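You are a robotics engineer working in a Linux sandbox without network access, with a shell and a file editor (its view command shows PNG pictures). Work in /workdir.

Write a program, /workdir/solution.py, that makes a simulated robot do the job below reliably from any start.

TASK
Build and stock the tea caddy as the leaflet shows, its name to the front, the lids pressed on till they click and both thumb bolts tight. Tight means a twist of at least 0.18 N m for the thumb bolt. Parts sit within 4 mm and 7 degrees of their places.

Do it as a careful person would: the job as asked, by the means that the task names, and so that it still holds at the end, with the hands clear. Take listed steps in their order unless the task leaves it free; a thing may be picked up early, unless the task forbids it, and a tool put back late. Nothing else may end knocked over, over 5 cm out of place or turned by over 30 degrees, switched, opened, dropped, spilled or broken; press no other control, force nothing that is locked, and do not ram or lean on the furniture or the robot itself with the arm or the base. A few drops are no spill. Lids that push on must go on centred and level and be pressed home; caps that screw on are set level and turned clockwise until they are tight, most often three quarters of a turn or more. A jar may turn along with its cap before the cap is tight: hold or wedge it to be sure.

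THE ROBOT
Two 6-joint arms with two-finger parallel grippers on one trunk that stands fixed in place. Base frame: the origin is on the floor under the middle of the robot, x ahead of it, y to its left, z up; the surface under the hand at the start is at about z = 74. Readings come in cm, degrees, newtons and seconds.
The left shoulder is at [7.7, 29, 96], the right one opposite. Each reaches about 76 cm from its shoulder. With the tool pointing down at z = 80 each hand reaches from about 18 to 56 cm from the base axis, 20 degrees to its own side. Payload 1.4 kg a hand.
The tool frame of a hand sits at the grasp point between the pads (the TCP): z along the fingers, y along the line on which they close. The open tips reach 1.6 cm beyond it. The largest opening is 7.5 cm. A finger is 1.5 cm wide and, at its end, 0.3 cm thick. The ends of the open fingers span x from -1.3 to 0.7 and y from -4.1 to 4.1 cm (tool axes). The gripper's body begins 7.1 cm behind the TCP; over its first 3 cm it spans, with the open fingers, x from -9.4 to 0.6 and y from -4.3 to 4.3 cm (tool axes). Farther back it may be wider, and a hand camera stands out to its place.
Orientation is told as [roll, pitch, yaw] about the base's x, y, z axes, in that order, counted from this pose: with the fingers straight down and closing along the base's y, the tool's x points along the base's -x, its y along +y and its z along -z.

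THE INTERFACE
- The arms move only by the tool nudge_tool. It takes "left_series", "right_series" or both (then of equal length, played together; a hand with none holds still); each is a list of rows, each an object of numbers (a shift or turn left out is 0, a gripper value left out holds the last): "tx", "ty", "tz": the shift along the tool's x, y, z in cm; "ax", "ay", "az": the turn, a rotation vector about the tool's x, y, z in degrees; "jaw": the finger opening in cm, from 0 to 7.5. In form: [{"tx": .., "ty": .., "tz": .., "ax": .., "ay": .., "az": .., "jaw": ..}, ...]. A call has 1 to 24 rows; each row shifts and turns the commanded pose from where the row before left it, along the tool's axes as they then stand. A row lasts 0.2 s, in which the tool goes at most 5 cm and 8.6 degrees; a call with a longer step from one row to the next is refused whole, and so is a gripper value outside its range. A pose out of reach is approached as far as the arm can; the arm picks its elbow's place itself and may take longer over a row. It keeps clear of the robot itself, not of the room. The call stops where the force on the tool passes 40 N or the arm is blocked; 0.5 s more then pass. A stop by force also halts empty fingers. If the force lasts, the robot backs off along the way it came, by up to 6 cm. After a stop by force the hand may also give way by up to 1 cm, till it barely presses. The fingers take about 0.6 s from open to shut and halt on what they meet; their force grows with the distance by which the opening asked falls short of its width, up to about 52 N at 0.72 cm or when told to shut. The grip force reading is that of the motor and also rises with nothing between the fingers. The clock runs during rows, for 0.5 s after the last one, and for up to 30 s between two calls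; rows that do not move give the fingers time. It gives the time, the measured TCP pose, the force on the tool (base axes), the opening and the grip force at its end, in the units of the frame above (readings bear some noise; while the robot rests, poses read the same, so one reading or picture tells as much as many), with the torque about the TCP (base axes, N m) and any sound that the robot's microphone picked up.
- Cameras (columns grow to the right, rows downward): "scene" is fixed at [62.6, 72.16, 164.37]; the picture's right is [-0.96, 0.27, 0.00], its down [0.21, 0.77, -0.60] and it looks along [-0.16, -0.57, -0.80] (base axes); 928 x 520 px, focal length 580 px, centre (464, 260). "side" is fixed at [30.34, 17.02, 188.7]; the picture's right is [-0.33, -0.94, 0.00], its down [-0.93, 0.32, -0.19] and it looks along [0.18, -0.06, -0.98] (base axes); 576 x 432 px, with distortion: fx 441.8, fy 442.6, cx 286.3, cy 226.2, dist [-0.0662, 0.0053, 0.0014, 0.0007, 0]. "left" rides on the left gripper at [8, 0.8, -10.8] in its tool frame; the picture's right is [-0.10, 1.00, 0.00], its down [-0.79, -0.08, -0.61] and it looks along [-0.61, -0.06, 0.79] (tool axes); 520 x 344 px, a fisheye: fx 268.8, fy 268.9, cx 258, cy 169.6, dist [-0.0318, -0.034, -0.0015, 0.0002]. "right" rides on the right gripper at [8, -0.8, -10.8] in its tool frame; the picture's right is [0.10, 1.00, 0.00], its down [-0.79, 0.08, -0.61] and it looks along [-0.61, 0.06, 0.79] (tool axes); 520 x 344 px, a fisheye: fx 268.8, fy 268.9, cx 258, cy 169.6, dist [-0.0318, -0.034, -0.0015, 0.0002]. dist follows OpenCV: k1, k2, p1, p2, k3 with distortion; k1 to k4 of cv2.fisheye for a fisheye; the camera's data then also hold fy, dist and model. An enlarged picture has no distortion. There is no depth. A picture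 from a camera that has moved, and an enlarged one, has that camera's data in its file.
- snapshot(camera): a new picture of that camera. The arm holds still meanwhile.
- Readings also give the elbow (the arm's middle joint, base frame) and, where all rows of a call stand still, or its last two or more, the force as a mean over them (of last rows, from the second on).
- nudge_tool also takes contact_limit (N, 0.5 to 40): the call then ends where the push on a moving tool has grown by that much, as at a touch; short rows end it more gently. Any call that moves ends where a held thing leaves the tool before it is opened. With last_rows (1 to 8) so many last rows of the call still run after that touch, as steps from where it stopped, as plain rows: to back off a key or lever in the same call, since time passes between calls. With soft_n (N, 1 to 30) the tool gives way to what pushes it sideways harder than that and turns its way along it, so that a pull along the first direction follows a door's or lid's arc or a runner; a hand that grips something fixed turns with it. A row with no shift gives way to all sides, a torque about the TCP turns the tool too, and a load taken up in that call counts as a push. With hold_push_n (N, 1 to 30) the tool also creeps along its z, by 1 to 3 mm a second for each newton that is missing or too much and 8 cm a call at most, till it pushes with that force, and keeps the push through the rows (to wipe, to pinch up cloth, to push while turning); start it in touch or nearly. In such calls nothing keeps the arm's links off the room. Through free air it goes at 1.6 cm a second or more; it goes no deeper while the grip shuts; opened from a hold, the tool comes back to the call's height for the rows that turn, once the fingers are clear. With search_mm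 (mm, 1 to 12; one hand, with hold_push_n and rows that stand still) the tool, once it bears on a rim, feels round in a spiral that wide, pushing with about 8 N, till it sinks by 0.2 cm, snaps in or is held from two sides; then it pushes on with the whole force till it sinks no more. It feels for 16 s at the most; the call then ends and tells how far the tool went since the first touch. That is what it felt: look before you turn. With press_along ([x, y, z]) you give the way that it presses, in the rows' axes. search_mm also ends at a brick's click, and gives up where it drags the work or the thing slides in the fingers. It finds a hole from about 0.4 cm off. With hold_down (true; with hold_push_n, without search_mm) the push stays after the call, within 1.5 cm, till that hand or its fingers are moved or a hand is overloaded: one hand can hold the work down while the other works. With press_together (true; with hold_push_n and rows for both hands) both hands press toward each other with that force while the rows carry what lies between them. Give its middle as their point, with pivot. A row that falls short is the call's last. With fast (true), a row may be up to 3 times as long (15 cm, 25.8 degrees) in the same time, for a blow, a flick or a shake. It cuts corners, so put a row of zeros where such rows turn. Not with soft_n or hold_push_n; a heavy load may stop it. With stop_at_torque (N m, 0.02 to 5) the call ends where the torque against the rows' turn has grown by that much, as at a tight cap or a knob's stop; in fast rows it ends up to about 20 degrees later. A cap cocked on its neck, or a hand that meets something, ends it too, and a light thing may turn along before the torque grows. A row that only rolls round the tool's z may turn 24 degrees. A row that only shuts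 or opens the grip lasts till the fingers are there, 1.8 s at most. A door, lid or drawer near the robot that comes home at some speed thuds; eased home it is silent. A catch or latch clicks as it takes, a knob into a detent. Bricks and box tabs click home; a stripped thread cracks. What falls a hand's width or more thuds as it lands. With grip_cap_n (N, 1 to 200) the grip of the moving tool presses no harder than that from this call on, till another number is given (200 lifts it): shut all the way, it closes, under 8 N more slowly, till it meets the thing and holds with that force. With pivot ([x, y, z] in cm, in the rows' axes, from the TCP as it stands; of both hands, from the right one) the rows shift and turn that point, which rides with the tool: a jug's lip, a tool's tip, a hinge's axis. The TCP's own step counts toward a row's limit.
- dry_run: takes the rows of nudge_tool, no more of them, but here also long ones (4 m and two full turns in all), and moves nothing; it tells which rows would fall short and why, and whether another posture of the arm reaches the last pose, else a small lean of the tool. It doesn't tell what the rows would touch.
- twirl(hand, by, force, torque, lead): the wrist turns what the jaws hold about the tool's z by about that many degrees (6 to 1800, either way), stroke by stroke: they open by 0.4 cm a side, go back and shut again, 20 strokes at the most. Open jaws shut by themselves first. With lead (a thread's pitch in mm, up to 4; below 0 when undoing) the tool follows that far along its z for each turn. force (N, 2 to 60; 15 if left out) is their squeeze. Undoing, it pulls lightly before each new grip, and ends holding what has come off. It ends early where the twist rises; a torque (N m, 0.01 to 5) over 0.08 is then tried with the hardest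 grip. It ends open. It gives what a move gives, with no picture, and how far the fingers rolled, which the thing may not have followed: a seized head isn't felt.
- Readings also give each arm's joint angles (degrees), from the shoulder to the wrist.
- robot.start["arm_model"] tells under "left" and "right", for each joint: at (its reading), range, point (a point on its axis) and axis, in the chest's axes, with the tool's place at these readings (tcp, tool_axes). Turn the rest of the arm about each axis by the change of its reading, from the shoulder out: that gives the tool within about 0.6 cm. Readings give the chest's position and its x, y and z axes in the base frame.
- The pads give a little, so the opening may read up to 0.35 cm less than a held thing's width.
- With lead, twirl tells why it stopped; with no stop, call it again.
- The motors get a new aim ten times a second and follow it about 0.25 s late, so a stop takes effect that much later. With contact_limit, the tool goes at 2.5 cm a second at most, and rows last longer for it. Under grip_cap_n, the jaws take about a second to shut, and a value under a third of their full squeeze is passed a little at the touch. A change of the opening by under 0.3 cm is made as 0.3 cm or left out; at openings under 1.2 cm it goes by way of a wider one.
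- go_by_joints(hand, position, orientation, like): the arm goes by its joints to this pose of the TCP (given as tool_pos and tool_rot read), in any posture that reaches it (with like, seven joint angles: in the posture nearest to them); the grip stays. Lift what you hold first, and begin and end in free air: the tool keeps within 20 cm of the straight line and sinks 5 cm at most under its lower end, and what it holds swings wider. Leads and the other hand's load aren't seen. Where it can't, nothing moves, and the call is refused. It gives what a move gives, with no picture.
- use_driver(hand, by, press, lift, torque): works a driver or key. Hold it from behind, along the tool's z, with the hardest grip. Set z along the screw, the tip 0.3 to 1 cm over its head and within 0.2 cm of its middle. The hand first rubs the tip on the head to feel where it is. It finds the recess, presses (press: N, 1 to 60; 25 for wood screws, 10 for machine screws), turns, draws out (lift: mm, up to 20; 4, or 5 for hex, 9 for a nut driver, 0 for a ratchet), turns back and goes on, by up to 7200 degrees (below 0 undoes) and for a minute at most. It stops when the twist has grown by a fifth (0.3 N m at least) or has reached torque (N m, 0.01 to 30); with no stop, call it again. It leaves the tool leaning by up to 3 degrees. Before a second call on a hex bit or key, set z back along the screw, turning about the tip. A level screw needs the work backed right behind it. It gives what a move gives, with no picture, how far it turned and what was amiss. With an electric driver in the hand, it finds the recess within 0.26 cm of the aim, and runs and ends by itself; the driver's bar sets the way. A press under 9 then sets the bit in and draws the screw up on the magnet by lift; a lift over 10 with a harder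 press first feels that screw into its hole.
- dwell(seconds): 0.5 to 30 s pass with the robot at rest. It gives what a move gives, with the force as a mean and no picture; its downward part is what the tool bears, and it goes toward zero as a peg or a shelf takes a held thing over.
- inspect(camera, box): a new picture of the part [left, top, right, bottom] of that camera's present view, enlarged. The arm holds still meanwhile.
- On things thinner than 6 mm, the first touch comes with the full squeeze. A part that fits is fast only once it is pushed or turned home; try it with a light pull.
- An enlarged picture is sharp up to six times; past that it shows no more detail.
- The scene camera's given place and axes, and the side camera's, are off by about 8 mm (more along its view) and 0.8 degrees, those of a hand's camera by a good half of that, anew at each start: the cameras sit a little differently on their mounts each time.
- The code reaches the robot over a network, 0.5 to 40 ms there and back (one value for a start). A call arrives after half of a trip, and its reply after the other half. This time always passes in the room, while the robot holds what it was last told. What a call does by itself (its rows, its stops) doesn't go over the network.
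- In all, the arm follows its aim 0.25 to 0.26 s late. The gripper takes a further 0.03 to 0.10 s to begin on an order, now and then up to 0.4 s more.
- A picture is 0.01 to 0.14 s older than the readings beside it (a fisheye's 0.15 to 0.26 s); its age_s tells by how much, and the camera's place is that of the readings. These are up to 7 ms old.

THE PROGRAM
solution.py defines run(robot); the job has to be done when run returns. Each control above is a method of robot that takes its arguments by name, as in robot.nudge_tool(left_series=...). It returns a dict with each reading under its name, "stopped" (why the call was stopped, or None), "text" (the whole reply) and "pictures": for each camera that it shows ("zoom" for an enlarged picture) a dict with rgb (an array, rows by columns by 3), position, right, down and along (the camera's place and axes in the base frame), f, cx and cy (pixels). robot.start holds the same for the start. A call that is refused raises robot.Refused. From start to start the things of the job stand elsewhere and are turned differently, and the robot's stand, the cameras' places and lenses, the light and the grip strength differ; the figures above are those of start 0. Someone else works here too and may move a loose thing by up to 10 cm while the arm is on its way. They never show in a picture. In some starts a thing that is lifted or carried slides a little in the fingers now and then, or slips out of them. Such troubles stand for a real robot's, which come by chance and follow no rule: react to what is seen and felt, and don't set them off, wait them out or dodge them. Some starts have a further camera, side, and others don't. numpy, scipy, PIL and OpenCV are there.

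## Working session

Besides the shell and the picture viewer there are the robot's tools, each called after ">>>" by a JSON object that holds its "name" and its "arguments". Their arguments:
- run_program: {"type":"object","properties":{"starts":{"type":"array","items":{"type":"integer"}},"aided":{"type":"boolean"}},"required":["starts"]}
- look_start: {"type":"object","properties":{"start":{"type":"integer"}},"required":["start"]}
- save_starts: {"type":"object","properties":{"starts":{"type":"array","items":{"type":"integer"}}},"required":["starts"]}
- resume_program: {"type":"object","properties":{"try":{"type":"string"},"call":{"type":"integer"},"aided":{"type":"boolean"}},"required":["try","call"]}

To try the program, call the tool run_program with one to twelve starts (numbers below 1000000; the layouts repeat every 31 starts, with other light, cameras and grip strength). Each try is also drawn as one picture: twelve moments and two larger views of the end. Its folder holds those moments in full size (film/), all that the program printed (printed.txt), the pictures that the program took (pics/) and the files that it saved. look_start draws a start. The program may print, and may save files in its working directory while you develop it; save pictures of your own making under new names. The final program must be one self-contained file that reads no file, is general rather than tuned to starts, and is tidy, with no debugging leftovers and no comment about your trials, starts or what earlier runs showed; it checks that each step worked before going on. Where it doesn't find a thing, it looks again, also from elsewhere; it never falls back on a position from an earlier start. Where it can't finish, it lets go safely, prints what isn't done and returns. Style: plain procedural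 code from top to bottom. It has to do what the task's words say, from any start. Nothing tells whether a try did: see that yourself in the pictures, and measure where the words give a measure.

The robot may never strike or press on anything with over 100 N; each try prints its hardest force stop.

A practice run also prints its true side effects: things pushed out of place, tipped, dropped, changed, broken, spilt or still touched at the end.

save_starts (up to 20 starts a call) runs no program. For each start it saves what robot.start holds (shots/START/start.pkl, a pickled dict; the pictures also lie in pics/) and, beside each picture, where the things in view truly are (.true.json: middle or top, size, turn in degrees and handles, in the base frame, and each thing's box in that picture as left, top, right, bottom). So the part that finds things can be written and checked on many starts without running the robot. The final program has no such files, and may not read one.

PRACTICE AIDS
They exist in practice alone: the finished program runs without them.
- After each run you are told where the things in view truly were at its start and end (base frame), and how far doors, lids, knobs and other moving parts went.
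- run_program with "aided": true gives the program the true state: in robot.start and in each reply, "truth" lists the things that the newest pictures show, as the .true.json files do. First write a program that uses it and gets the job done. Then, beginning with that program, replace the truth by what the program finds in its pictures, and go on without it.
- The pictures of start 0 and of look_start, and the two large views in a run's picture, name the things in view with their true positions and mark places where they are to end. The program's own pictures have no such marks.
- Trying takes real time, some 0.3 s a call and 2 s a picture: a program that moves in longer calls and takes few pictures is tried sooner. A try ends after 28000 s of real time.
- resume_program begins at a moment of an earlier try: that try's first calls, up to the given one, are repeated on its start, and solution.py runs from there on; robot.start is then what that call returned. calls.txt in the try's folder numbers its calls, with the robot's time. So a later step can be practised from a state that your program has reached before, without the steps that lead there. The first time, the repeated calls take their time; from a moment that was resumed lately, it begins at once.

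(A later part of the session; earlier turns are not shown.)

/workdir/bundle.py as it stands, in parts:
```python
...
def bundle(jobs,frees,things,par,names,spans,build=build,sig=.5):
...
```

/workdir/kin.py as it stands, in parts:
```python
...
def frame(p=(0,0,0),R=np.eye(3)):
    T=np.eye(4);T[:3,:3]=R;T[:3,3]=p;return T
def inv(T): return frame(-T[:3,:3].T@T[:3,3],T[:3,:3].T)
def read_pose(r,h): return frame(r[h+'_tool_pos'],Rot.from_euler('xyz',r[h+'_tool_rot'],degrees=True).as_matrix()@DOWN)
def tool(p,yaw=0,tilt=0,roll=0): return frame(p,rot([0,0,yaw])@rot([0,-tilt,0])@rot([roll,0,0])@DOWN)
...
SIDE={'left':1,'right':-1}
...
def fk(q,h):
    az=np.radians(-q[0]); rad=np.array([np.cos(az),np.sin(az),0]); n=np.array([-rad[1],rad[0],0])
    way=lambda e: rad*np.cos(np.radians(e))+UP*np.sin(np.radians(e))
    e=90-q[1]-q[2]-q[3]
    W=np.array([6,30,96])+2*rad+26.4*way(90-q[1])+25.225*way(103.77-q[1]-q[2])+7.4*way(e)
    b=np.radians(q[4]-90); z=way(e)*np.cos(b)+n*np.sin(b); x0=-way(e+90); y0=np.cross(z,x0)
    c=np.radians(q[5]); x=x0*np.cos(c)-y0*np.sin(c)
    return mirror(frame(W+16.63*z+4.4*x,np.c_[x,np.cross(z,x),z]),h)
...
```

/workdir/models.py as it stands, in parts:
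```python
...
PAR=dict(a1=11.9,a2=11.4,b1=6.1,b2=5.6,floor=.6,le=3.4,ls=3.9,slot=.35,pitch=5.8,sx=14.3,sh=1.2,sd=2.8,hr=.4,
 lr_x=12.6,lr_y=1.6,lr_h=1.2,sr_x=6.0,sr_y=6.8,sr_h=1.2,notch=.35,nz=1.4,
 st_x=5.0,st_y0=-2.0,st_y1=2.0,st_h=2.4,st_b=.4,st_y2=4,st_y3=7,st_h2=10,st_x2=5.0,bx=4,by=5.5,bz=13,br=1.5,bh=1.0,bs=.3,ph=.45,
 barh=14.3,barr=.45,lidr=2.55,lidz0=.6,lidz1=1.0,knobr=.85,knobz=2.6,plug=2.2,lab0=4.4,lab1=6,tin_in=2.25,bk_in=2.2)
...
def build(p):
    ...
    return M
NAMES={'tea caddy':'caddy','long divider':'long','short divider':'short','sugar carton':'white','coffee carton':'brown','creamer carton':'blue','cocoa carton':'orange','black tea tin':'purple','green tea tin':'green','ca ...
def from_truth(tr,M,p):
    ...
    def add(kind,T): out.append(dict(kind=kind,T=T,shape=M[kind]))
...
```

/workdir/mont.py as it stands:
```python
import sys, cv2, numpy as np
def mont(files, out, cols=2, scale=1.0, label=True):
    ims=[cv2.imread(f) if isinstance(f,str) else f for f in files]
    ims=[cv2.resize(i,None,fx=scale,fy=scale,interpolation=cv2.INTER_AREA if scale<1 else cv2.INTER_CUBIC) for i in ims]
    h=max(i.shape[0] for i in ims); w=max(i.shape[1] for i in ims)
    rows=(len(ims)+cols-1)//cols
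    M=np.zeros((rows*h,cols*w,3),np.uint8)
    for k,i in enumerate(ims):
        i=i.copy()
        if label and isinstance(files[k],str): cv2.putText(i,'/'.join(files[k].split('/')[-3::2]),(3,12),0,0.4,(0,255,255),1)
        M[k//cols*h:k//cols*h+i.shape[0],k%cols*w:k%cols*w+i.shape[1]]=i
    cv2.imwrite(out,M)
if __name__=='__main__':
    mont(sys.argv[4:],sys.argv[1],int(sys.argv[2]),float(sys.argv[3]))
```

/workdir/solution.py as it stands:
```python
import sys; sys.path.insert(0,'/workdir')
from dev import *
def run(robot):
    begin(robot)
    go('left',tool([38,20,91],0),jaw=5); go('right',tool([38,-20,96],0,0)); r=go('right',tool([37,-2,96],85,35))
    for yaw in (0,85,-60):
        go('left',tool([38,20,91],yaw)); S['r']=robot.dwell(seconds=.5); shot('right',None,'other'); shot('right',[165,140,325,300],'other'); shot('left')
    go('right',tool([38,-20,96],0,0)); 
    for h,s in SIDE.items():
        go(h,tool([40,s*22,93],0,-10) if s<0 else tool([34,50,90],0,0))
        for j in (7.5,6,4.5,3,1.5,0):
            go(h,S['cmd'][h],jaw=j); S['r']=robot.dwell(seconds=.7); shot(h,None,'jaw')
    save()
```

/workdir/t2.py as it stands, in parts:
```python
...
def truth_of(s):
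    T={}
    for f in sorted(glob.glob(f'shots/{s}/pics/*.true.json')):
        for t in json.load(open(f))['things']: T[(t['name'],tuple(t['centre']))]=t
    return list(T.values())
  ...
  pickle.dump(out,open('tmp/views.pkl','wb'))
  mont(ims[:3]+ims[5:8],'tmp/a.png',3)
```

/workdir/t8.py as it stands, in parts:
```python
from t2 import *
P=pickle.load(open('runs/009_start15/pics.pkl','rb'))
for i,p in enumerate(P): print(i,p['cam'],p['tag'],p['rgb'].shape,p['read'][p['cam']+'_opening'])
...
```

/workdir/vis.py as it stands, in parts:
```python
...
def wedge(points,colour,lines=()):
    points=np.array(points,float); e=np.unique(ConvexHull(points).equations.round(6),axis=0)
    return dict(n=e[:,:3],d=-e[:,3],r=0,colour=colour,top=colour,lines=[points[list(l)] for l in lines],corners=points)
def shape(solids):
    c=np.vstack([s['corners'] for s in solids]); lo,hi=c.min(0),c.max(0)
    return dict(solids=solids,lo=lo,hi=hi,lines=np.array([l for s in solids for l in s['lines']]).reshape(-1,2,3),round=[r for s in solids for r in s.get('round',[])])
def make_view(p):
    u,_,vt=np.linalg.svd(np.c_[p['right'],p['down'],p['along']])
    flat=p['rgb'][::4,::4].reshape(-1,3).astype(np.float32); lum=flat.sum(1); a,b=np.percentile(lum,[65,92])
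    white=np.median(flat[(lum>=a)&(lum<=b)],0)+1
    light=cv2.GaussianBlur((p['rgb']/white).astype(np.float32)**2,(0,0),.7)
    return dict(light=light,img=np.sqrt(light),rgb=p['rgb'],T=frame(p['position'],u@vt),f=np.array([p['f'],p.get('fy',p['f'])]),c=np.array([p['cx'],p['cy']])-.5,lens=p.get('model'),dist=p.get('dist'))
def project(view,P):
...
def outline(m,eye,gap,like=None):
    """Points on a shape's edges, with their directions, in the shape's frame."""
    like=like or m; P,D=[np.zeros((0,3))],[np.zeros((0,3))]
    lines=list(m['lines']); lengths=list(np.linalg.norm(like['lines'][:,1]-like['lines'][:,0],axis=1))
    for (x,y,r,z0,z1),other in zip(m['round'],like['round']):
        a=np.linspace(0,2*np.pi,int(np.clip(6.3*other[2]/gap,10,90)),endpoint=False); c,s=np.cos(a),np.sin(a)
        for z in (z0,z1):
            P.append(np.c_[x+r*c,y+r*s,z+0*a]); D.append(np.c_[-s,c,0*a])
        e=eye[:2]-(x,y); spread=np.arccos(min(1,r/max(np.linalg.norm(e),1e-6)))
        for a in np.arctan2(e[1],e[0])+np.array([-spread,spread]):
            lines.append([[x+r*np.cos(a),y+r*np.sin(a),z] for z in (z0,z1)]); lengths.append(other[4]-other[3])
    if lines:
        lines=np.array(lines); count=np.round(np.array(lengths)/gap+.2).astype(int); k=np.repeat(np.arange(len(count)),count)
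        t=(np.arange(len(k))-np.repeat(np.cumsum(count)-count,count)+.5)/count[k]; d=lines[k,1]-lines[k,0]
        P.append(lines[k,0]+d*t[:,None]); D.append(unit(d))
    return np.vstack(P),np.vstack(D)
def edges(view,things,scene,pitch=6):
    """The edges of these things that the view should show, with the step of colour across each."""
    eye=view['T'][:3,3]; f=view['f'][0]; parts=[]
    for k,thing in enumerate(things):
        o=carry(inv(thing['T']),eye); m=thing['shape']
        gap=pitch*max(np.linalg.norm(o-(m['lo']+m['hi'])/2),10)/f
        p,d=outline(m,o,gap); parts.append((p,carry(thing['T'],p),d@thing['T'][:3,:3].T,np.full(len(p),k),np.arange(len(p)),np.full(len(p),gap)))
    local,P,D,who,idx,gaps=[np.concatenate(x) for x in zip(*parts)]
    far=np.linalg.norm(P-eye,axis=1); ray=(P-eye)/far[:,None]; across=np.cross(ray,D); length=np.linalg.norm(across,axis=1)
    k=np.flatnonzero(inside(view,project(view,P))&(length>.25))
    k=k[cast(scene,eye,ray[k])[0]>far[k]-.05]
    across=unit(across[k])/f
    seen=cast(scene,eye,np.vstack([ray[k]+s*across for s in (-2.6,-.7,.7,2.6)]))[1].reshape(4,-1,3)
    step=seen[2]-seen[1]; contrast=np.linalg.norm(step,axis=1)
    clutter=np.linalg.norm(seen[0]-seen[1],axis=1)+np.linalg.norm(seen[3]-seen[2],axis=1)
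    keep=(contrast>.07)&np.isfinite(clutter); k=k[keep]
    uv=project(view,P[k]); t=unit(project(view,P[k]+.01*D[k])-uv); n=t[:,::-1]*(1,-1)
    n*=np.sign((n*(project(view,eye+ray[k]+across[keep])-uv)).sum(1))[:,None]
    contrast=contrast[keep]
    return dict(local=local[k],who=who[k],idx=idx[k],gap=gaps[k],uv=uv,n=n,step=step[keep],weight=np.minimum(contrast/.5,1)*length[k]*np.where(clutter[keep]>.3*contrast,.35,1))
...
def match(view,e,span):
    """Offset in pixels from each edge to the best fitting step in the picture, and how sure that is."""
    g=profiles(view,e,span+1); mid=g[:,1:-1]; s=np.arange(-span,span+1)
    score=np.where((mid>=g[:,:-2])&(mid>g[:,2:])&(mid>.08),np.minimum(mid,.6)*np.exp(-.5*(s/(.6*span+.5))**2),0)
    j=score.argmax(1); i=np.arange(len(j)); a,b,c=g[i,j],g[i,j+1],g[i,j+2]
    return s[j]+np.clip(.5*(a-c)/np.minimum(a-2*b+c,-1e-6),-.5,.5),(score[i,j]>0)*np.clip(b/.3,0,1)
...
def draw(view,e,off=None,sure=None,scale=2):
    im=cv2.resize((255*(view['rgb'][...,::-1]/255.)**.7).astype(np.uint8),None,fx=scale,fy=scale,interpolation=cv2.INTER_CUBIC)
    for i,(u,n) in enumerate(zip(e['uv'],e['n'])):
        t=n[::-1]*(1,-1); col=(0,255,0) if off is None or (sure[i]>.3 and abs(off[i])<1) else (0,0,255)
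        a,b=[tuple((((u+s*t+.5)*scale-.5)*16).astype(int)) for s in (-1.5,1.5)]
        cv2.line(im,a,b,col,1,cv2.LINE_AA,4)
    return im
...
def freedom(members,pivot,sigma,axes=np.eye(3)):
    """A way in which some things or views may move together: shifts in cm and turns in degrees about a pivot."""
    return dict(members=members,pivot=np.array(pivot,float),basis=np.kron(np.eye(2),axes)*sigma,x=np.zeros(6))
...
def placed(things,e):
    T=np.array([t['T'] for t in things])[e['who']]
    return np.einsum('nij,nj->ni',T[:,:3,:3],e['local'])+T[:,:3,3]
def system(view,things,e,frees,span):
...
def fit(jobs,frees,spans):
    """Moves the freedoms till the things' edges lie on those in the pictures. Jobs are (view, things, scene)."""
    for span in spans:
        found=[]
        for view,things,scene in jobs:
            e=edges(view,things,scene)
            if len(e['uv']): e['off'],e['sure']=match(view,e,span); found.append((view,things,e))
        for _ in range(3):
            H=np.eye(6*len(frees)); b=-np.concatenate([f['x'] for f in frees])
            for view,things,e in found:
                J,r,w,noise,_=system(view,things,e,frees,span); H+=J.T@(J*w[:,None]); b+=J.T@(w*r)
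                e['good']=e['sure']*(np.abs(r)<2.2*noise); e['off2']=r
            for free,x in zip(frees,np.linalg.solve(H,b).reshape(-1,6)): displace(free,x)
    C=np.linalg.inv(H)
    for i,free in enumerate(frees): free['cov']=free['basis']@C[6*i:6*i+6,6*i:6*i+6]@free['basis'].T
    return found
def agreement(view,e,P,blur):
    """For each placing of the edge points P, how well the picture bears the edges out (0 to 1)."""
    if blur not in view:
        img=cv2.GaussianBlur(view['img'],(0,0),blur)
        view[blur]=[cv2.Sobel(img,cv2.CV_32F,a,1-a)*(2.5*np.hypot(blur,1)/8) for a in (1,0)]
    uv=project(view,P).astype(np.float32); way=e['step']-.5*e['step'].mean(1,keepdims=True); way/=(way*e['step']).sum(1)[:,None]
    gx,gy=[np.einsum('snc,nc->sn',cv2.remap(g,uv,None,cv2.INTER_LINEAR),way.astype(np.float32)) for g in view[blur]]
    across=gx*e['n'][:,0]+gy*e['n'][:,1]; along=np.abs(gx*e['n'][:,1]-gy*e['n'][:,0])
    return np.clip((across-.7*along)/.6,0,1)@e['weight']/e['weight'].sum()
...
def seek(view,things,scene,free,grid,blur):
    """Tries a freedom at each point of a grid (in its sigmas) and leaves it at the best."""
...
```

```bash
cd /workdir; cat > t9.py <<'E'
from t2 import *
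from bundle import bundle
Z=[1.6,.3,-1.2,-3.2]
par=dict(z0=1.6,a0=-.45,a1=-1.5,a2=-3.,a3=-5,b0=.5,b1=.55,b2=.6,b3=.65,t0=.2,t1=.5,t2=1.,t3=1.6,g=0)
def finger(p,opening):
    s=[]
    for k in(-1,1):
        ring=lambda i:[(x,k*(opening/2+p['g']+y),p['z0'] if i==0 else Z[i]) for x,y in((p[f'a{i}'],0),(p[f'b{i}'],0),(p[f'b{i}'],p[f't{i}']),(p[f'a{i}'],min(p[f't{i}'],.3) if i else p['t0']))]
        for i in range(3): s.append(wedge(ring(i)+ring(i+1),'finger',[(j,j+4) for j in range(4)]+([(0,1),(1,2),(2,3),(3,0)] if i==0 else [])))
    return shape(s)
P=[p for p in pickle.load(open('runs/009_start15/pics.pkl','rb')) if p['tag']=='jaw' and p['cam']=='left']
groups=[[(p,read_pose(p['read'],'left'),p['read']['left_opening']) for p in P]]
for s in range(20):
    st=pickle.load(open(f'shots/{s}/start.pkl','rb'))
    for h in SIDE: groups.append([(st['pictures'][h],read_pose(st,h),7.5)])
def B(p): return {o:finger(p,o) for o in (7.5,6,4.5,3,1.5,0)}
M=B(par); jobs=[];frees=[];things=[]
import vis; vis.TABLE=-1e5
for g in groups:
    vs=[]
    for p,T,o in g:
        v=make_view(p); v['T']=inv(T)@v['T']; v['T0']=v['T'].copy(); t=dict(T=np.eye(4),kind=o,shape=M[o]); things.append(t); vs.append(v); jobs.append((v,[t],[t]))
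    f=freedom(vs,vs[0]['T'][:3,3],[.35,.35,.35,.35,.35,.35]); frees.append(f)
    gr=np.linspace(-3,3,13); v,t,_=jobs[-len(g)]
    seek(v,t,t,f,[gr,gr,gr,[0],[0],[0]],2)
    fit(jobs[-len(g):],[f],[6,4])
for rep in range(3):
    bundle(jobs,frees,things,par,list(par),[5,4,3,3],build=B)
    X=np.array([f['basis']@f['x'] for f in frees]); print('mean',X.mean(0),'std',X.std(0))
ims=[]
for v,t,sc in jobs[:6:2]+jobs[6:15]:
    e=edges(v,t,sc,4); ims.append(draw(v,e,*match(v,e,3),scale=2)[240:560,220:820])
mont(ims,'tmp/a.png',3,.9); print(X[:,:3])
E
OMP_NUM_THREADS=1 python3 t9.py
```

```text
5 1.116; 4 0.392; 3 0.215; 3 0.203; 
 z0=1.66(0.06), a0=-0.57(0.08), a1=-1.80(0.09), a2=-2.73(0.08), a3=-4.02(0.08), b0=0.54(0.06), b1=0.67(0.08), b2=0.66(0.07), b3=0.71(0.09), t0=0.29(0.02), t1=0.43(0.05), t2=0.71(0.04), t3=1.49(0.09), g=0.02(0.01)
mean [-0.   -0.01 -0.    0.01 -0.   -0.02] std [0.38 0.34 0.44 0.15 0.07 0.12]
5 0.228; 4 0.217; 3 0.189; 3 0.193; 
 z0=1.67(0.06), a0=-0.58(0.08), a1=-1.82(0.09), a2=-2.75(0.08), a3=-4.02(0.08), b0=0.53(0.06), b1=0.67(0.08), b2=0.67(0.07), b3=0.72(0.09), t0=0.29(0.02), t1=0.44(0.05), t2=0.70(0.04), t3=1.48(0.09), g=0.03(0.01)
mean [-0.   -0.01 -0.    0.01 -0.   -0.02] std [0.39 0.34 0.44 0.15 0.07 0.12]
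5 0.222; 4 0.216; 3 0.19; 3 0.193; 
 z0=1.67(0.06), a0=-0.58(0.08), a1=-1.82(0.09), a2=-2.75(0.08), a3=-4.02(0.08), b0=0.53(0.06), b1=0.67(0.08), b2=0.67(0.07), b3=0.72(0.09), t0=0.29(0.02), t1=0.43(0.05), t2=0.70(0.04), t3=1.47(0.09), g=0.03(0.01)
mean [-0.   -0.01 -0.    0.01 -0.   -0.02] std [0.39 0.34 0.44 0.15 0.07 0.12]
[[ 0.38 -0.8   0.02]
 [ 0.21  0.   -0.3 ]
 [-0.04  0.49 -0.12]
 [-0.48 -0.09  0.4 ]
 [-0.19 -0.29 -0.53]
 [-0.22 -0.14  0.46]
 [ 0.46  0.28 -0.63]
 [-0.96  0.02 -0.41]
 [-0.35  0.23  0.44]
 [ 0.61  0.31 -0.58]
 [ 0.31  0.1  -0.7 ]
 [-0.25  0.3   0.53]
 [ 0.17 -0.63  0.03]
 [-0.75 -0.03  0.3 ]
 [ 0.01 -0.09 -0.51]
 [ 0.01  0.7  -0.79]
 [-0.15  0.12  0.11]
 [ 0.03 -0.23  0.05]
 [ 0.19  0.13 -0.45]
 [-0.61 -0.48  0.89]
 [-0.22  0.07  0.2 ]
 [-0.19 -0.03  0.34]
 [ 0.14 -0.13 -0.39]
 [-0.23 -0.1   0.4 ]
 [ 0.38  0.22 -0.56]
 [ 0.98 -0.19 -0.71]
 [ 0.38 -0.41 -0.15]
 [ 0.09 -0.42 -0.22]
 [-0.15 -0.47  0.15]
 [ 0.07 -0.09 -0.29]
 [ 0.33  0.38  0.33]
 [ 0.4  -0.78  0.03]
 [-0.36  0.17  0.92]
 [-0.48  0.2   0.12]
 [-0.01 -0.1   0.27]
 [ 0.51  0.13  0.08]
 [-0.08  0.64 -0.11]
 [ 0.14  0.31  0.5 ]
 [ 0.27  0.51 -0.02]
 [ 0.27 -0.09  0.08]
 [-0.66 -0.02  0.81]]
```

View /workdir/tmp/a.png

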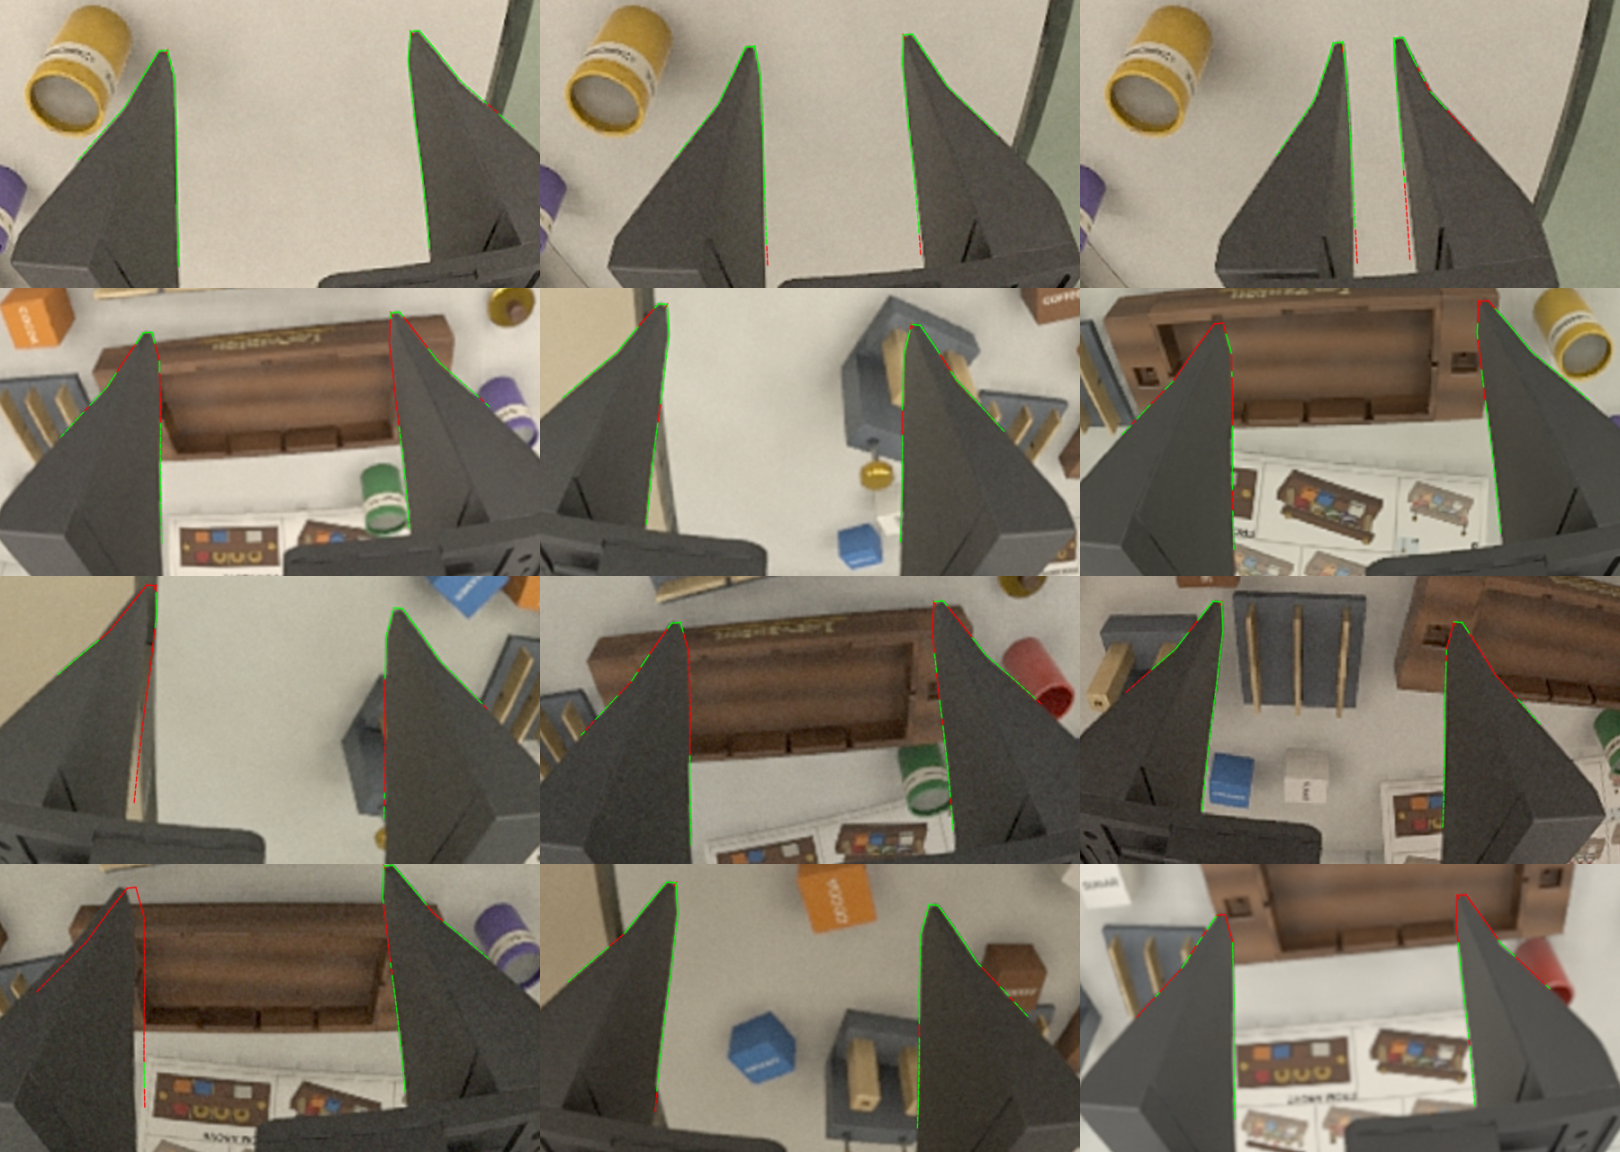

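```bash
cd /workdir; cat > t10.py <<'E'
from t2 import *
M=build(PAR)
LO=LOW+[3,3,22,3,3,3]; HI=HIGH-3
def ok(T,h,lift):
    for z in (0,lift):
        q=ik(frame([0,0,z])@T,h)
        if (q<LO).any() or (q>HI).any(): return False
    return True
def tilts(T,h,step,grips,lift):
    out=set()
    for gi,(g,az0) in enumerate(grips):
      for t in range(-10,76,5):
        for a in range(0,360,step):
            if ok(T@frame(R=rot([0,0,a]))@tool(g,az0,t),h,lift): out.add((gi,t)); break
    return out
for s in range(20):
    th=from_truth(truth_of(s),M,PAR); get=lambda k:[t['T'] for t in th if t['kind']==k]
    C=get('caddy')[0]
    if C[1,0]>0: C=C@frame(R=rot([0,0,180]))
    jobs=[('long',get('long')[0],(0,0,1.2),180,[((x,0,2.6),0) for x in(0,-4,4)],4)]
    sh=sorted(get('short'),key=lambda T:-T[1,3])
    jobs+=[('short',T,(x,0,1.2),180,[((0,y,2.6),90) for y in (0,-3)],4) for T,x in zip(sh,(-5.8,0,5.8))]
    jobs+=[(c,get(c)[0],(x,-2.9,1.2),90,[((0,0,4.4),0)],4) for c,x in zip(('white','brown','blue','orange'),(-8.7,-2.9,2.9,8.7))]
    jobs+=[(c,get(c)[0],(x,2.9,1.2),15,[((0,0,6.5),0)],6) for c,x in zip(('purple','green','yellow','red'),(-8.7,-2.9,2.9,8.7))]
    ps=sorted(get('post'),key=lambda T:-T[1,3]); bs=sorted(get('bolt'),key=lambda T:-T[1,3])
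    jobs+=[('post',T,(x,0,2.6),90,[((0,0,8),0)],4) for T,x in zip(ps,(-14.2,14.2))]
    jobs+=[('bar',get('bar')[0],(0,0,12.2),180,[((x,0,1.8),0) for x in (0,-4,4)],2)]
    jobs+=[('bolt',T,(x,0,14.2),15,[((0,0,.9),0)],13) for T,x in zip(bs,(-14.2,14.2))]
    line=f'{s:2d} ({C[0,3]:.0f},{C[1,3]:3.0f}) '
    for k,T,p,step,grips,lift in jobs:
        A={h:tilts(T,h,step,grips,lift) for h in SIDE}; B={h:tilts(C@frame(p),h,step,grips,lift) for h in SIDE}
        best=min([(abs(t),h[0],g) for h in SIDE for g,t in A[h]&B[h]],default=None)
        mn=lambda X:min([abs(t) for h in SIDE for g,t in X[h]],default=-1)
        line+=f"{k[:2]}:"+(f"{best[1]}{best[0]}{'*' if best[2] else ''}" if best and best[0]<=40 else f"[{best[0] if best else '-'}|{mn(A)},{mn(B)}]")+' '
    print(line)
E
time OMP_NUM_THREADS=1 python3 t10.py
```

```text
 0 (53, 10) lo:l0 sh:[50|10,0] sh:r40* sh:r25* wh:[60|45,0] br:l30 bl:[-|-1,0] or:l20 pu:l0 gr:[45|45,10] ye:l25 re:l30 po:[-|0,0] po:r25 ba:l0* bo:[75|10,25] bo:r40 
 1 (46, 20) lo:l0 sh:l10* sh:l20* sh:l30* wh:l0 br:l20 bl:l35 or:l15 pu:l35 gr:l0 ye:l0 re:l0 po:[60|0,0] po:r25 ba:l0 bo:[75|35,15] bo:r40 
 2 (48, -0) lo:l0* sh:r20* sh:r5* sh:r0 wh:r40 br:r15 bl:[45|45,0] or:r0 pu:l35 gr:l30 ye:l25 re:l35 po:[50|0,0] po:r0 ba:r10* bo:[50|30,20] bo:r30 
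 3 (50, -0) lo:l0 sh:r25* sh:r10* sh:r0* wh:r30 br:r20 bl:r15 or:r0 pu:l5 gr:l25 ye:l30 re:l35 po:[50|0,0] po:r0 ba:l5* bo:[55|30,25] bo:r35 
 4 (44, 17) lo:l0 sh:l30* sh:l35* sh:r25* wh:l15 br:l20 bl:r30 or:l15 pu:l0 gr:l0 ye:l0 re:l0 po:[-|0,0] po:r15 ba:l0 bo:[-|35,5] bo:r35 
 5 (44,  3) lo:l0 sh:r20* sh:r0* sh:r0 wh:r25 br:r10 bl:r0 or:r0 pu:l0 gr:l0 ye:l25 re:l25 po:[45|0,0] po:r0 ba:l0* bo:[50|35,10] bo:r40 
 6 (42,  3) lo:l0 sh:r10* sh:r0* sh:r0 wh:r35 br:r5 bl:r0 or:r0 pu:l0 gr:l30 ye:l0 re:l5 po:r40 po:r0 ba:l0 bo:[50|10,10] bo:r10 
 7 (42,  6) lo:l0 sh:r15* sh:r0* sh:r0* wh:r25 br:r10 bl:r0 or:r0 pu:l5 gr:l0 ye:l0 re:l0 po:[45|0,0] po:r0 ba:l0 bo:[50|25,5] bo:r30 
 8 (52,  4) lo:l0 sh:r40* sh:r25* sh:r15* wh:[45|0,0] br:r30 bl:r20 or:r5 pu:l5 gr:[45|45,25] ye:l30 re:l35 po:[70|0,0] po:r10 ba:l5* bo:[65|40,25] bo:r40 
 9 (46,  7) lo:l0 sh:l35* sh:r15* sh:r0* wh:r35 br:r25 bl:l5 or:r0 pu:l0 gr:l0 ye:l0 re:l10 po:[60|0,0] po:r0 ba:l0 bo:[60|20,15] bo:r20 
10 (52, 18) lo:l0 sh:l35* sh:[45|20,0] sh:[45|15,0] wh:l0 br:l25 bl:[45|0,0] or:l30 pu:[45|45,0] gr:l20 ye:l5 re:l5 po:[75|25,0] po:r35 ba:l0 bo:[-|45,20] bo:[45|40,35] 
11 (48,  3) lo:l0* sh:r25* sh:r10* sh:r0* wh:l35 br:r20 bl:r5 or:r0 pu:l30 gr:l0 ye:l30 re:l30 po:[55|0,0] po:r0 ba:l0* bo:[55|35,20] bo:r35 
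12 (43,  6) lo:l0 sh:r20* sh:r5* sh:r0* wh:[50|50,0] br:r15 bl:r0 or:r0 pu:l10 gr:l0 ye:l0 re:l35 po:[50|0,0] po:r0 ba:l0 bo:[55|20,10] bo:r15 
13 (54, 14) lo:l0 sh:[45|15,0] sh:[50|10,5] sh:r35* wh:l0 br:[60|25,0] bl:[45|0,0] or:l15 pu:[45|45,0] gr:l10 ye:l25 re:[60|60,30] po:[65|0,0] po:r35 ba:l0* bo:[-|25,25] bo:[45|20,45] 
14 (47, 13) lo:l0 sh:l30* sh:r30* sh:r20* wh:l20 br:l5 bl:r40 or:r15 pu:l0 gr:[50|50,0] ye:l0 re:l40 po:[70|0,0] po:r0 ba:l0 bo:[70|25,15] bo:r35 
15 (42, -0) lo:l0 sh:r5* sh:r0 sh:r0 wh:r20 br:r0 bl:r0 or:r0 pu:l5 gr:l30 ye:l0 re:l25 po:r35 po:r0 ba:l0* bo:[45|15,10] bo:r20 
16 (47, -2) lo:r0* sh:r10* sh:r0* sh:r0 wh:r35 br:[50|50,0] bl:r0 or:r0 pu:l5 gr:l10 ye:l30 re:l35 po:[45|0,0] po:r0 ba:r0* bo:[45|30,20] bo:r30 
17 (44,  4) lo:l0 sh:r20* sh:r5* sh:r0 wh:r25 br:r10 bl:r20 or:r0 pu:l0 gr:l0 ye:l0 re:l10 po:[45|0,0] po:r0 ba:l0 bo:[55|15,10] bo:r20 
18 (46, 11) lo:l0 sh:l25* sh:r25* sh:r10* wh:[45|40,0] br:r35 bl:r20 or:r5 pu:l25 gr:[50|50,0] ye:l0 re:l0 po:[65|0,0] po:r10 ba:l0 bo:[65|35,10] bo:r35 
19 (48, 14) lo:l0 sh:l20* sh:l30* sh:r25* wh:l0 br:l25 bl:r30 or:r20 pu:l25 gr:l30 ye:l0 re:l0 po:[-|0,0] po:r20 ba:l0 bo:[75|25,15] bo:r35 
real	0m12.426s
user	0m12.393s
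sys	0m0.028s
```

```bash
mkdir -p /workdir/src && cd /workdir/src && cat > a_head.py <<'E'
"""Builds and stocks the tea caddy.

Every part is tracked by fitting the edges of its model to the pictures. One filter holds the poses of the parts
together with the errors of the arms and cameras, so each picture also calibrates the robot. Units: cm and degrees.
"""
import itertools

import cv2
import numpy as np
from scipy.spatial import ConvexHull
from scipy.spatial.transform import Rotation

TABLE = 74.0
UP = np.array([0.0, 0.0, 1.0])
SIDE = {"left": 1, "right": -1}
OTHER = {"left": "right", "right": "left"}
STATE = {}


# ---------------------------------------------------------------- geometry

def rot(v):
    return cv2.Rodrigues(np.radians(np.array(v, float)))[0]


def rvec(R):
    return Rotation.from_matrix(R).as_rotvec(degrees=True)


def frame(p=(0, 0, 0), R=np.eye(3)):
    T = np.eye(4)
    T[:3, :3], T[:3, 3] = R, p
    return T


def inv(T):
    return frame(-T[:3, :3].T @ T[:3, 3], T[:3, :3].T)


def spin(yaw, p=(0, 0, 0)):
    return frame(p, rot([0, 0, yaw]))


def raised(T, height):
    return frame(height * UP) @ T


def screw(x):
    return frame(x[:3], rot(x[3:]))


def between(A, B):
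    """The shift and turn from A to B, in A's axes."""
    D = inv(A) @ B
    return np.r_[D[:3, 3], rvec(D[:3, :3])]


def adjoint(T):
    """Turns a small motion in T's own axes into one in the axes that T is given in."""
    A = np.kron(np.eye(2), T[:3, :3])
    A[:3, 3:] = np.radians(np.cross(T[:3, 3], T[:3, :3].T).T)
    return A


def carry(T, P):
    return np.asarray(P, float) @ T[:3, :3].T + T[:3, 3]


def norm(v):
    return np.linalg.norm(v, axis=-1)


def unit(v):
    return v / np.maximum(norm(v), 1e-9)[..., None]


def wrap(angle, period=360):
    return (angle + period / 2) % period - period / 2


def heading(v):
    return np.degrees(np.arctan2(v[1], v[0]))


def lean(T):
    return np.degrees(np.arccos(np.clip(T[2, 2], -1, 1)))


def tool(p, yaw=0, tilt=0, roll=0):
    """A tool pose: fingers down, then tilted forward about the closing line, then turned."""
    return frame(p, rot([0, 0, yaw]) @ rot([0, -tilt, 0]) @ rot([roll, 0, 0]) @ np.diag([-1, 1, -1]))


def tool_angles(T):
    yaw, pitch, roll = Rotation.from_matrix(T[:3, :3] @ np.diag([-1, 1, -1])).as_euler("ZYX", degrees=True)
    return yaw, -pitch, roll


# ---------------------------------------------------------------- arm kinematics

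FOOT = np.array([6.0, 30.0, 96.0])
UPPER_ARM, FOREARM, WRIST, ELBOW_KINK = 26.4, 25.225, 7.4, 13.77
WRIST_TO_TCP = np.array([4.4, 0.0, 16.63])
LOWEST = np.array([-100.0, -60, 17, -87, 3, -117])
HIGHEST = np.array([120.0, 116, 160, 87, 177, 117])


def mirror(T, side):
    M = np.diag([1, SIDE[side], 1, 1])
    return M @ T @ M


def linkage(q):
    """The left arm's shoulder, elbow and two wrist points, and the tool's pose, for these joint angles."""
    turn, pitch, sway, roll = np.radians([-q[0], 90 - q[1] - q[2] - q[3], q[4] - 90, q[5]])
    out, across = np.array([np.cos(turn), np.sin(turn), 0]), np.array([-np.sin(turn), np.cos(turn), 0])
    slopes = np.r_[0, np.radians([90 - q[1], 90 + ELBOW_KINK - q[1] - q[2]]), pitch][:, None]
    ways = out * np.cos(slopes) + UP * np.sin(slopes)
    points = FOOT + np.cumsum(ways * [[2], [UPPER_ARM], [FOREARM], [WRIST]], axis=0)
    z = ways[3] * np.cos(sway) + across * np.sin(sway)
    x, y = out * np.sin(pitch) - UP * np.cos(pitch), across * np.cos(sway) - ways[3] * np.sin(sway)
    R = np.array([x * np.cos(roll) - y * np.sin(roll), x * np.sin(roll) + y * np.cos(roll), z]).T
    return points, frame(points[3] + R @ WRIST_TO_TCP, R)


def forward(q, side):
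    return mirror(linkage(q)[1], side)


def inverse(T, side):
    T = mirror(T, side)
    x, z = T[:3, 0], T[:3, 2]
    wrist = T[:3, 3] - T[:3, :3] @ WRIST_TO_TCP - FOOT
    turn = np.arctan2(wrist[1], wrist[0])
    out, across = np.array([np.cos(turn), np.sin(turn), 0]), np.array([-np.sin(turn), np.cos(turn), 0])
    pitch, sway = np.arctan2(z[2], z @ out), np.arcsin(np.clip(z @ across, -1, 1))
    u, v = wrist @ out - 2 - WRIST * np.cos(pitch), wrist[2] - WRIST * np.sin(pitch)
    bend = np.arccos(np.clip((u * u + v * v - UPPER_ARM ** 2 - FOREARM ** 2) / (2 * UPPER_ARM * FOREARM), -1, 1))
    rise = np.arctan2(v, u) + np.arctan2(FOREARM * np.sin(bend), UPPER_ARM + FOREARM * np.cos(bend))
    x0 = out * np.sin(pitch) - UP * np.cos(pitch)
    y0 = across * np.cos(sway) - (out * np.cos(pitch) + UP * np.sin(pitch)) * np.sin(sway)
    q = np.degrees([-turn, -rise, bend, rise - bend - pitch, sway, np.arctan2(-x @ y0, x @ x0)])
    return wrap(q + [0, 90, ELBOW_KINK, -ELBOW_KINK, 90, 0])


def gravity_load(q):
    """About how hard the arm's weight bends each joint."""
    upper, fore, pitch, sway = np.radians(
        [90 - q[1], 90 + ELBOW_KINK - q[1] - q[2], 90 - q[1] - q[2] - q[3], q[4] - 90])
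    wrist = (1 + np.cos(sway)) / 2 * np.cos(pitch)
    elbow = 0.6 * np.cos(fore) + wrist / 4
    return np.array([0, np.cos(upper) + elbow, elbow, wrist, np.sin(sway) * np.sin(pitch), 0])


def footing(side, errors):
    foot = frame(FOOT * [1, SIDE[side], 1])
    return foot @ screw(errors[12:18]) @ inv(foot)


def true_pose(side, q, errors):
    """Where the tool really is at these readings, given joint offsets, sag, and errors of the foot and the tool."""
    bent = q + errors[:6] + errors[6:12] * gravity_load(q)
    return footing(side, errors) @ forward(bent, side) @ screw(errors[18:])


def joints_for(hand, T):
    """The joint readings at which the hand is really at T."""
    side, errors = hand["side"], hand["on"]["errors"]
    q = bent = inverse(inv(footing(side, errors)) @ T @ inv(screw(errors[18:]) @ hand["local"]), side)
    for _ in range(3):
        q = bent - errors[:6] - errors[6:12] * gravity_load(q)
    return q


def joint_room(q):
    return min((q - LOWEST).min(), (HIGHEST - q).min())


E
cat > b_shapes.py <<'E'
# ---------------------------------------------------------------- models of the parts

COLOUR = {
    "walnut": (0.50, 0.33, 0.26), "beech": (1.05, 0.86, 0.58), "slate": (0.42, 0.46, 0.53),
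    "gold": (0.75, 0.55, 0.08), "steel": (0.45, 0.45, 0.47), "hole": (0.12, 0.09, 0.08),
    "finger": (0.22, 0.23, 0.25), "knob": (0.45, 0.35, 0.33), "label": (1.05, 1.05, 1.0), "unknown": (np.nan,) * 3,
    "sugar": (1.15, 1.17, 1.2), "coffee": (0.38, 0.23, 0.18), "creamer": (0.2, 0.4, 0.85), "cocoa": (1.1, 0.5, 0.16),
    "black tea": (0.4, 0.3, 0.75), "green tea": (0.15, 0.45, 0.22), "camomile": (1.0, 0.73, 0.22),
    "beaker": (0.85, 0.25, 0.25),
}
CARTONS = ("sugar", "coffee", "creamer", "cocoa")
TINS = ("black tea", "green tea", "camomile")
FLOOR, RIM, PITCH, SOCKET, SOCKET_FLOOR = 1.2, 4.0, 5.8, 14.2, 2.6
TIN_HEIGHT, POST_HEIGHT, BAR_HEIGHT, BOLT_LENGTH = 7.4, 9.6, 2.0, 12.8
# Sections of a finger from its tip back: z, the two edges in x, and the thickness.
FINGER = ((1.65, -0.58, 0.53, 0.29), (0.3, -1.8, 0.67, 0.43), (-1.2, -2.75, 0.67, 0.7), (-3.2, -4.0, 0.72, 1.47),
          (-6.3, -8.5, 0.85, 2.5))


def block(x0, x1, y0, y1, z0, z1, colour, edges=True):
    low, high = np.sort([[x0, x1], [y0, y1], [z0, z1]]).T
    corners = np.array(list(itertools.product(*zip(low, high))), float)
    lines = [corners[[i, i | b]] for i in range(8) for b in (1, 2, 4) if edges and not i & b]
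    return dict(normals=np.r_[np.eye(3), -np.eye(3)], limits=np.r_[high, -low], radius=0, colour=colour,
                lines=lines, rounds=[], corners=corners)


def drum(radius, z0, z1, colour, x=0, y=0, edges=True):
    corners = np.array(list(itertools.product((x - radius, x + radius), (y - radius, y + radius), (z0, z1))))
    return dict(normals=np.array([UP, -UP]), limits=np.array([z1, -z0]), radius=radius, centre=np.array([x, y]),
                colour=colour, lines=[], rounds=[(x, y, radius, z0, z1)] if edges else [], corners=corners)


def wedge(corners, colour, lines=()):
    corners = np.array(corners, float)
    planes = np.unique(ConvexHull(corners).equations.round(6), axis=0)
    return dict(normals=planes[:, :3], limits=-planes[:, 3], radius=0, colour=colour,
                lines=[corners[list(line)] for line in lines], rounds=[], corners=corners)


def shape(solids, symmetry=180):
    """Convex solids in one frame; symmetry is the turn about z after which it looks the same (0 if round)."""
    corners = np.vstack([s["corners"] for s in solids])
    return dict(solids=solids, low=corners.min(0), high=corners.max(0), symmetry=symmetry,
                lines=np.array([line for s in solids for line in s["lines"]]).reshape(-1, 2, 3),
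                rounds=[r for s in solids for r in s["rounds"]])


def tray_shape():
    solids = [block(-11.85, 11.85, -6.05, 6.05, 0, FLOOR, "walnut", False)]
    near, far = SOCKET - 1.14, SOCKET + 1.14
    for i in (-1, 1):
        solids += [block(-11.85, 11.85, i * 6.05, i * 6.65, 0, RIM, "walnut"),
                   block(i * 11.85, i * near, -6.65, 6.65, 0, RIM, "walnut"),
                   block(i * far, i * 16.5, -6.65, 6.65, 0, RIM, "walnut"),
                   block(i * near, i * far, -1.14, 1.14, 0, SOCKET_FLOOR, "walnut"),
                   drum(0.33, SOCKET_FLOOR, SOCKET_FLOOR + 0.01, "hole", i * SOCKET)]
        for j in (-1, 1):
            solids += [block(i * near, i * far, j * 1.14, j * 6.65, 0, RIM, "walnut"),
                       block(i * 11.35, i * 11.85, j * 0.32, j * 6.05, FLOOR, RIM, "walnut"),
                       block(i * 0.32, i * (PITCH - 0.32), j * 5.55, j * 6.05, FLOOR, RIM, "walnut"),
                       block(i * (PITCH + 0.32), i * 11.85, j * 5.55, j * 6.05, FLOOR, RIM, "walnut")]
    return shape(solids)


def part_shapes():
    teeth = [(i * a, i * b) for i in (-1, 1) for a, b in ((0.3, PITCH - 0.3), (PITCH + 0.3, 11.8))]
    shapes = {
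        "tray": tray_shape(),
        "long divider": shape([block(-11.8, 11.8, -0.25, 0.25, 0, 1.4, "beech")]
                              + [block(a, b, -0.25, 0.25, 1.4, 2.8, "beech") for a, b in teeth]),
        "short divider": shape([block(-6, 6, -0.25, 0.25, 1.4, 2.8, "beech")]
                               + [block(i * 0.3, i * 6, -0.25, 0.25, 0, 1.4, "beech") for i in (-1, 1)]),
        "long rack": shape([block(-12.45, 12.45, -1.6, 1.6, 0, 1, "slate")]),
        "short rack": shape([block(-6.8, 6.8, -6, 6, 0, 1, "slate")]),
        "stand": shape([block(-4.75, 4.75, y0, y1, 0, top, "slate")
                        for y0, y1, top in ((-2.5, 2, 3), (2, 4, 1), (4, 7, 10))], 360),
        "post": shape([block(-1.1, 1.1, -1.1, 1.1, 0, POST_HEIGHT, "beech"),
                       drum(0.34, POST_HEIGHT, POST_HEIGHT + 0.01, "hole")], 90),
        "bar": shape([block(-16.2, 16.2, -1.7, 1.7, 0, BAR_HEIGHT, "walnut")]
                     + [drum(0.35, BAR_HEIGHT, BAR_HEIGHT + 0.01, "hole", i * SOCKET) for i in (-1, 1)]),
        "bolt": shape([drum(1.3, BOLT_LENGTH, BOLT_LENGTH + 0.9, "gold"), drum(0.27, 0, BOLT_LENGTH, "steel")], 0),
        "lid": shape([drum(2.55, 0.6, 0.9, "gold"), drum(0.9, 0.9, 2.4, "knob"), drum(2.2, 0, 0.6, "gold")], 0),
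        "beaker": shape([drum(2.55, 0, TIN_HEIGHT, "beaker"), drum(2.2, TIN_HEIGHT, TIN_HEIGHT + 0.01, "coffee")], 0),
    }
    for kind in CARTONS:
        shapes[kind] = shape([block(-2.55, 2.55, -2.55, 2.55, 0, 4.6, kind)], 90)
    for kind in TINS:
        shapes[kind] = shape([drum(2.55, 0, TIN_HEIGHT, kind), drum(2.56, 4.5, 6.15, "label"),
                              drum(2.25, TIN_HEIGHT, TIN_HEIGHT + 0.01, "unknown", edges=False)], 0)
    return shapes


def finger_section(section, opening, sign, grow=0.0):
    z, back, front, thick = section
    inner, z = opening / 2 - min(grow, 0.05), z + grow
    return [(x, sign * (inner + y), z) for x, y in ((back - grow, 0), (front + grow, 0),
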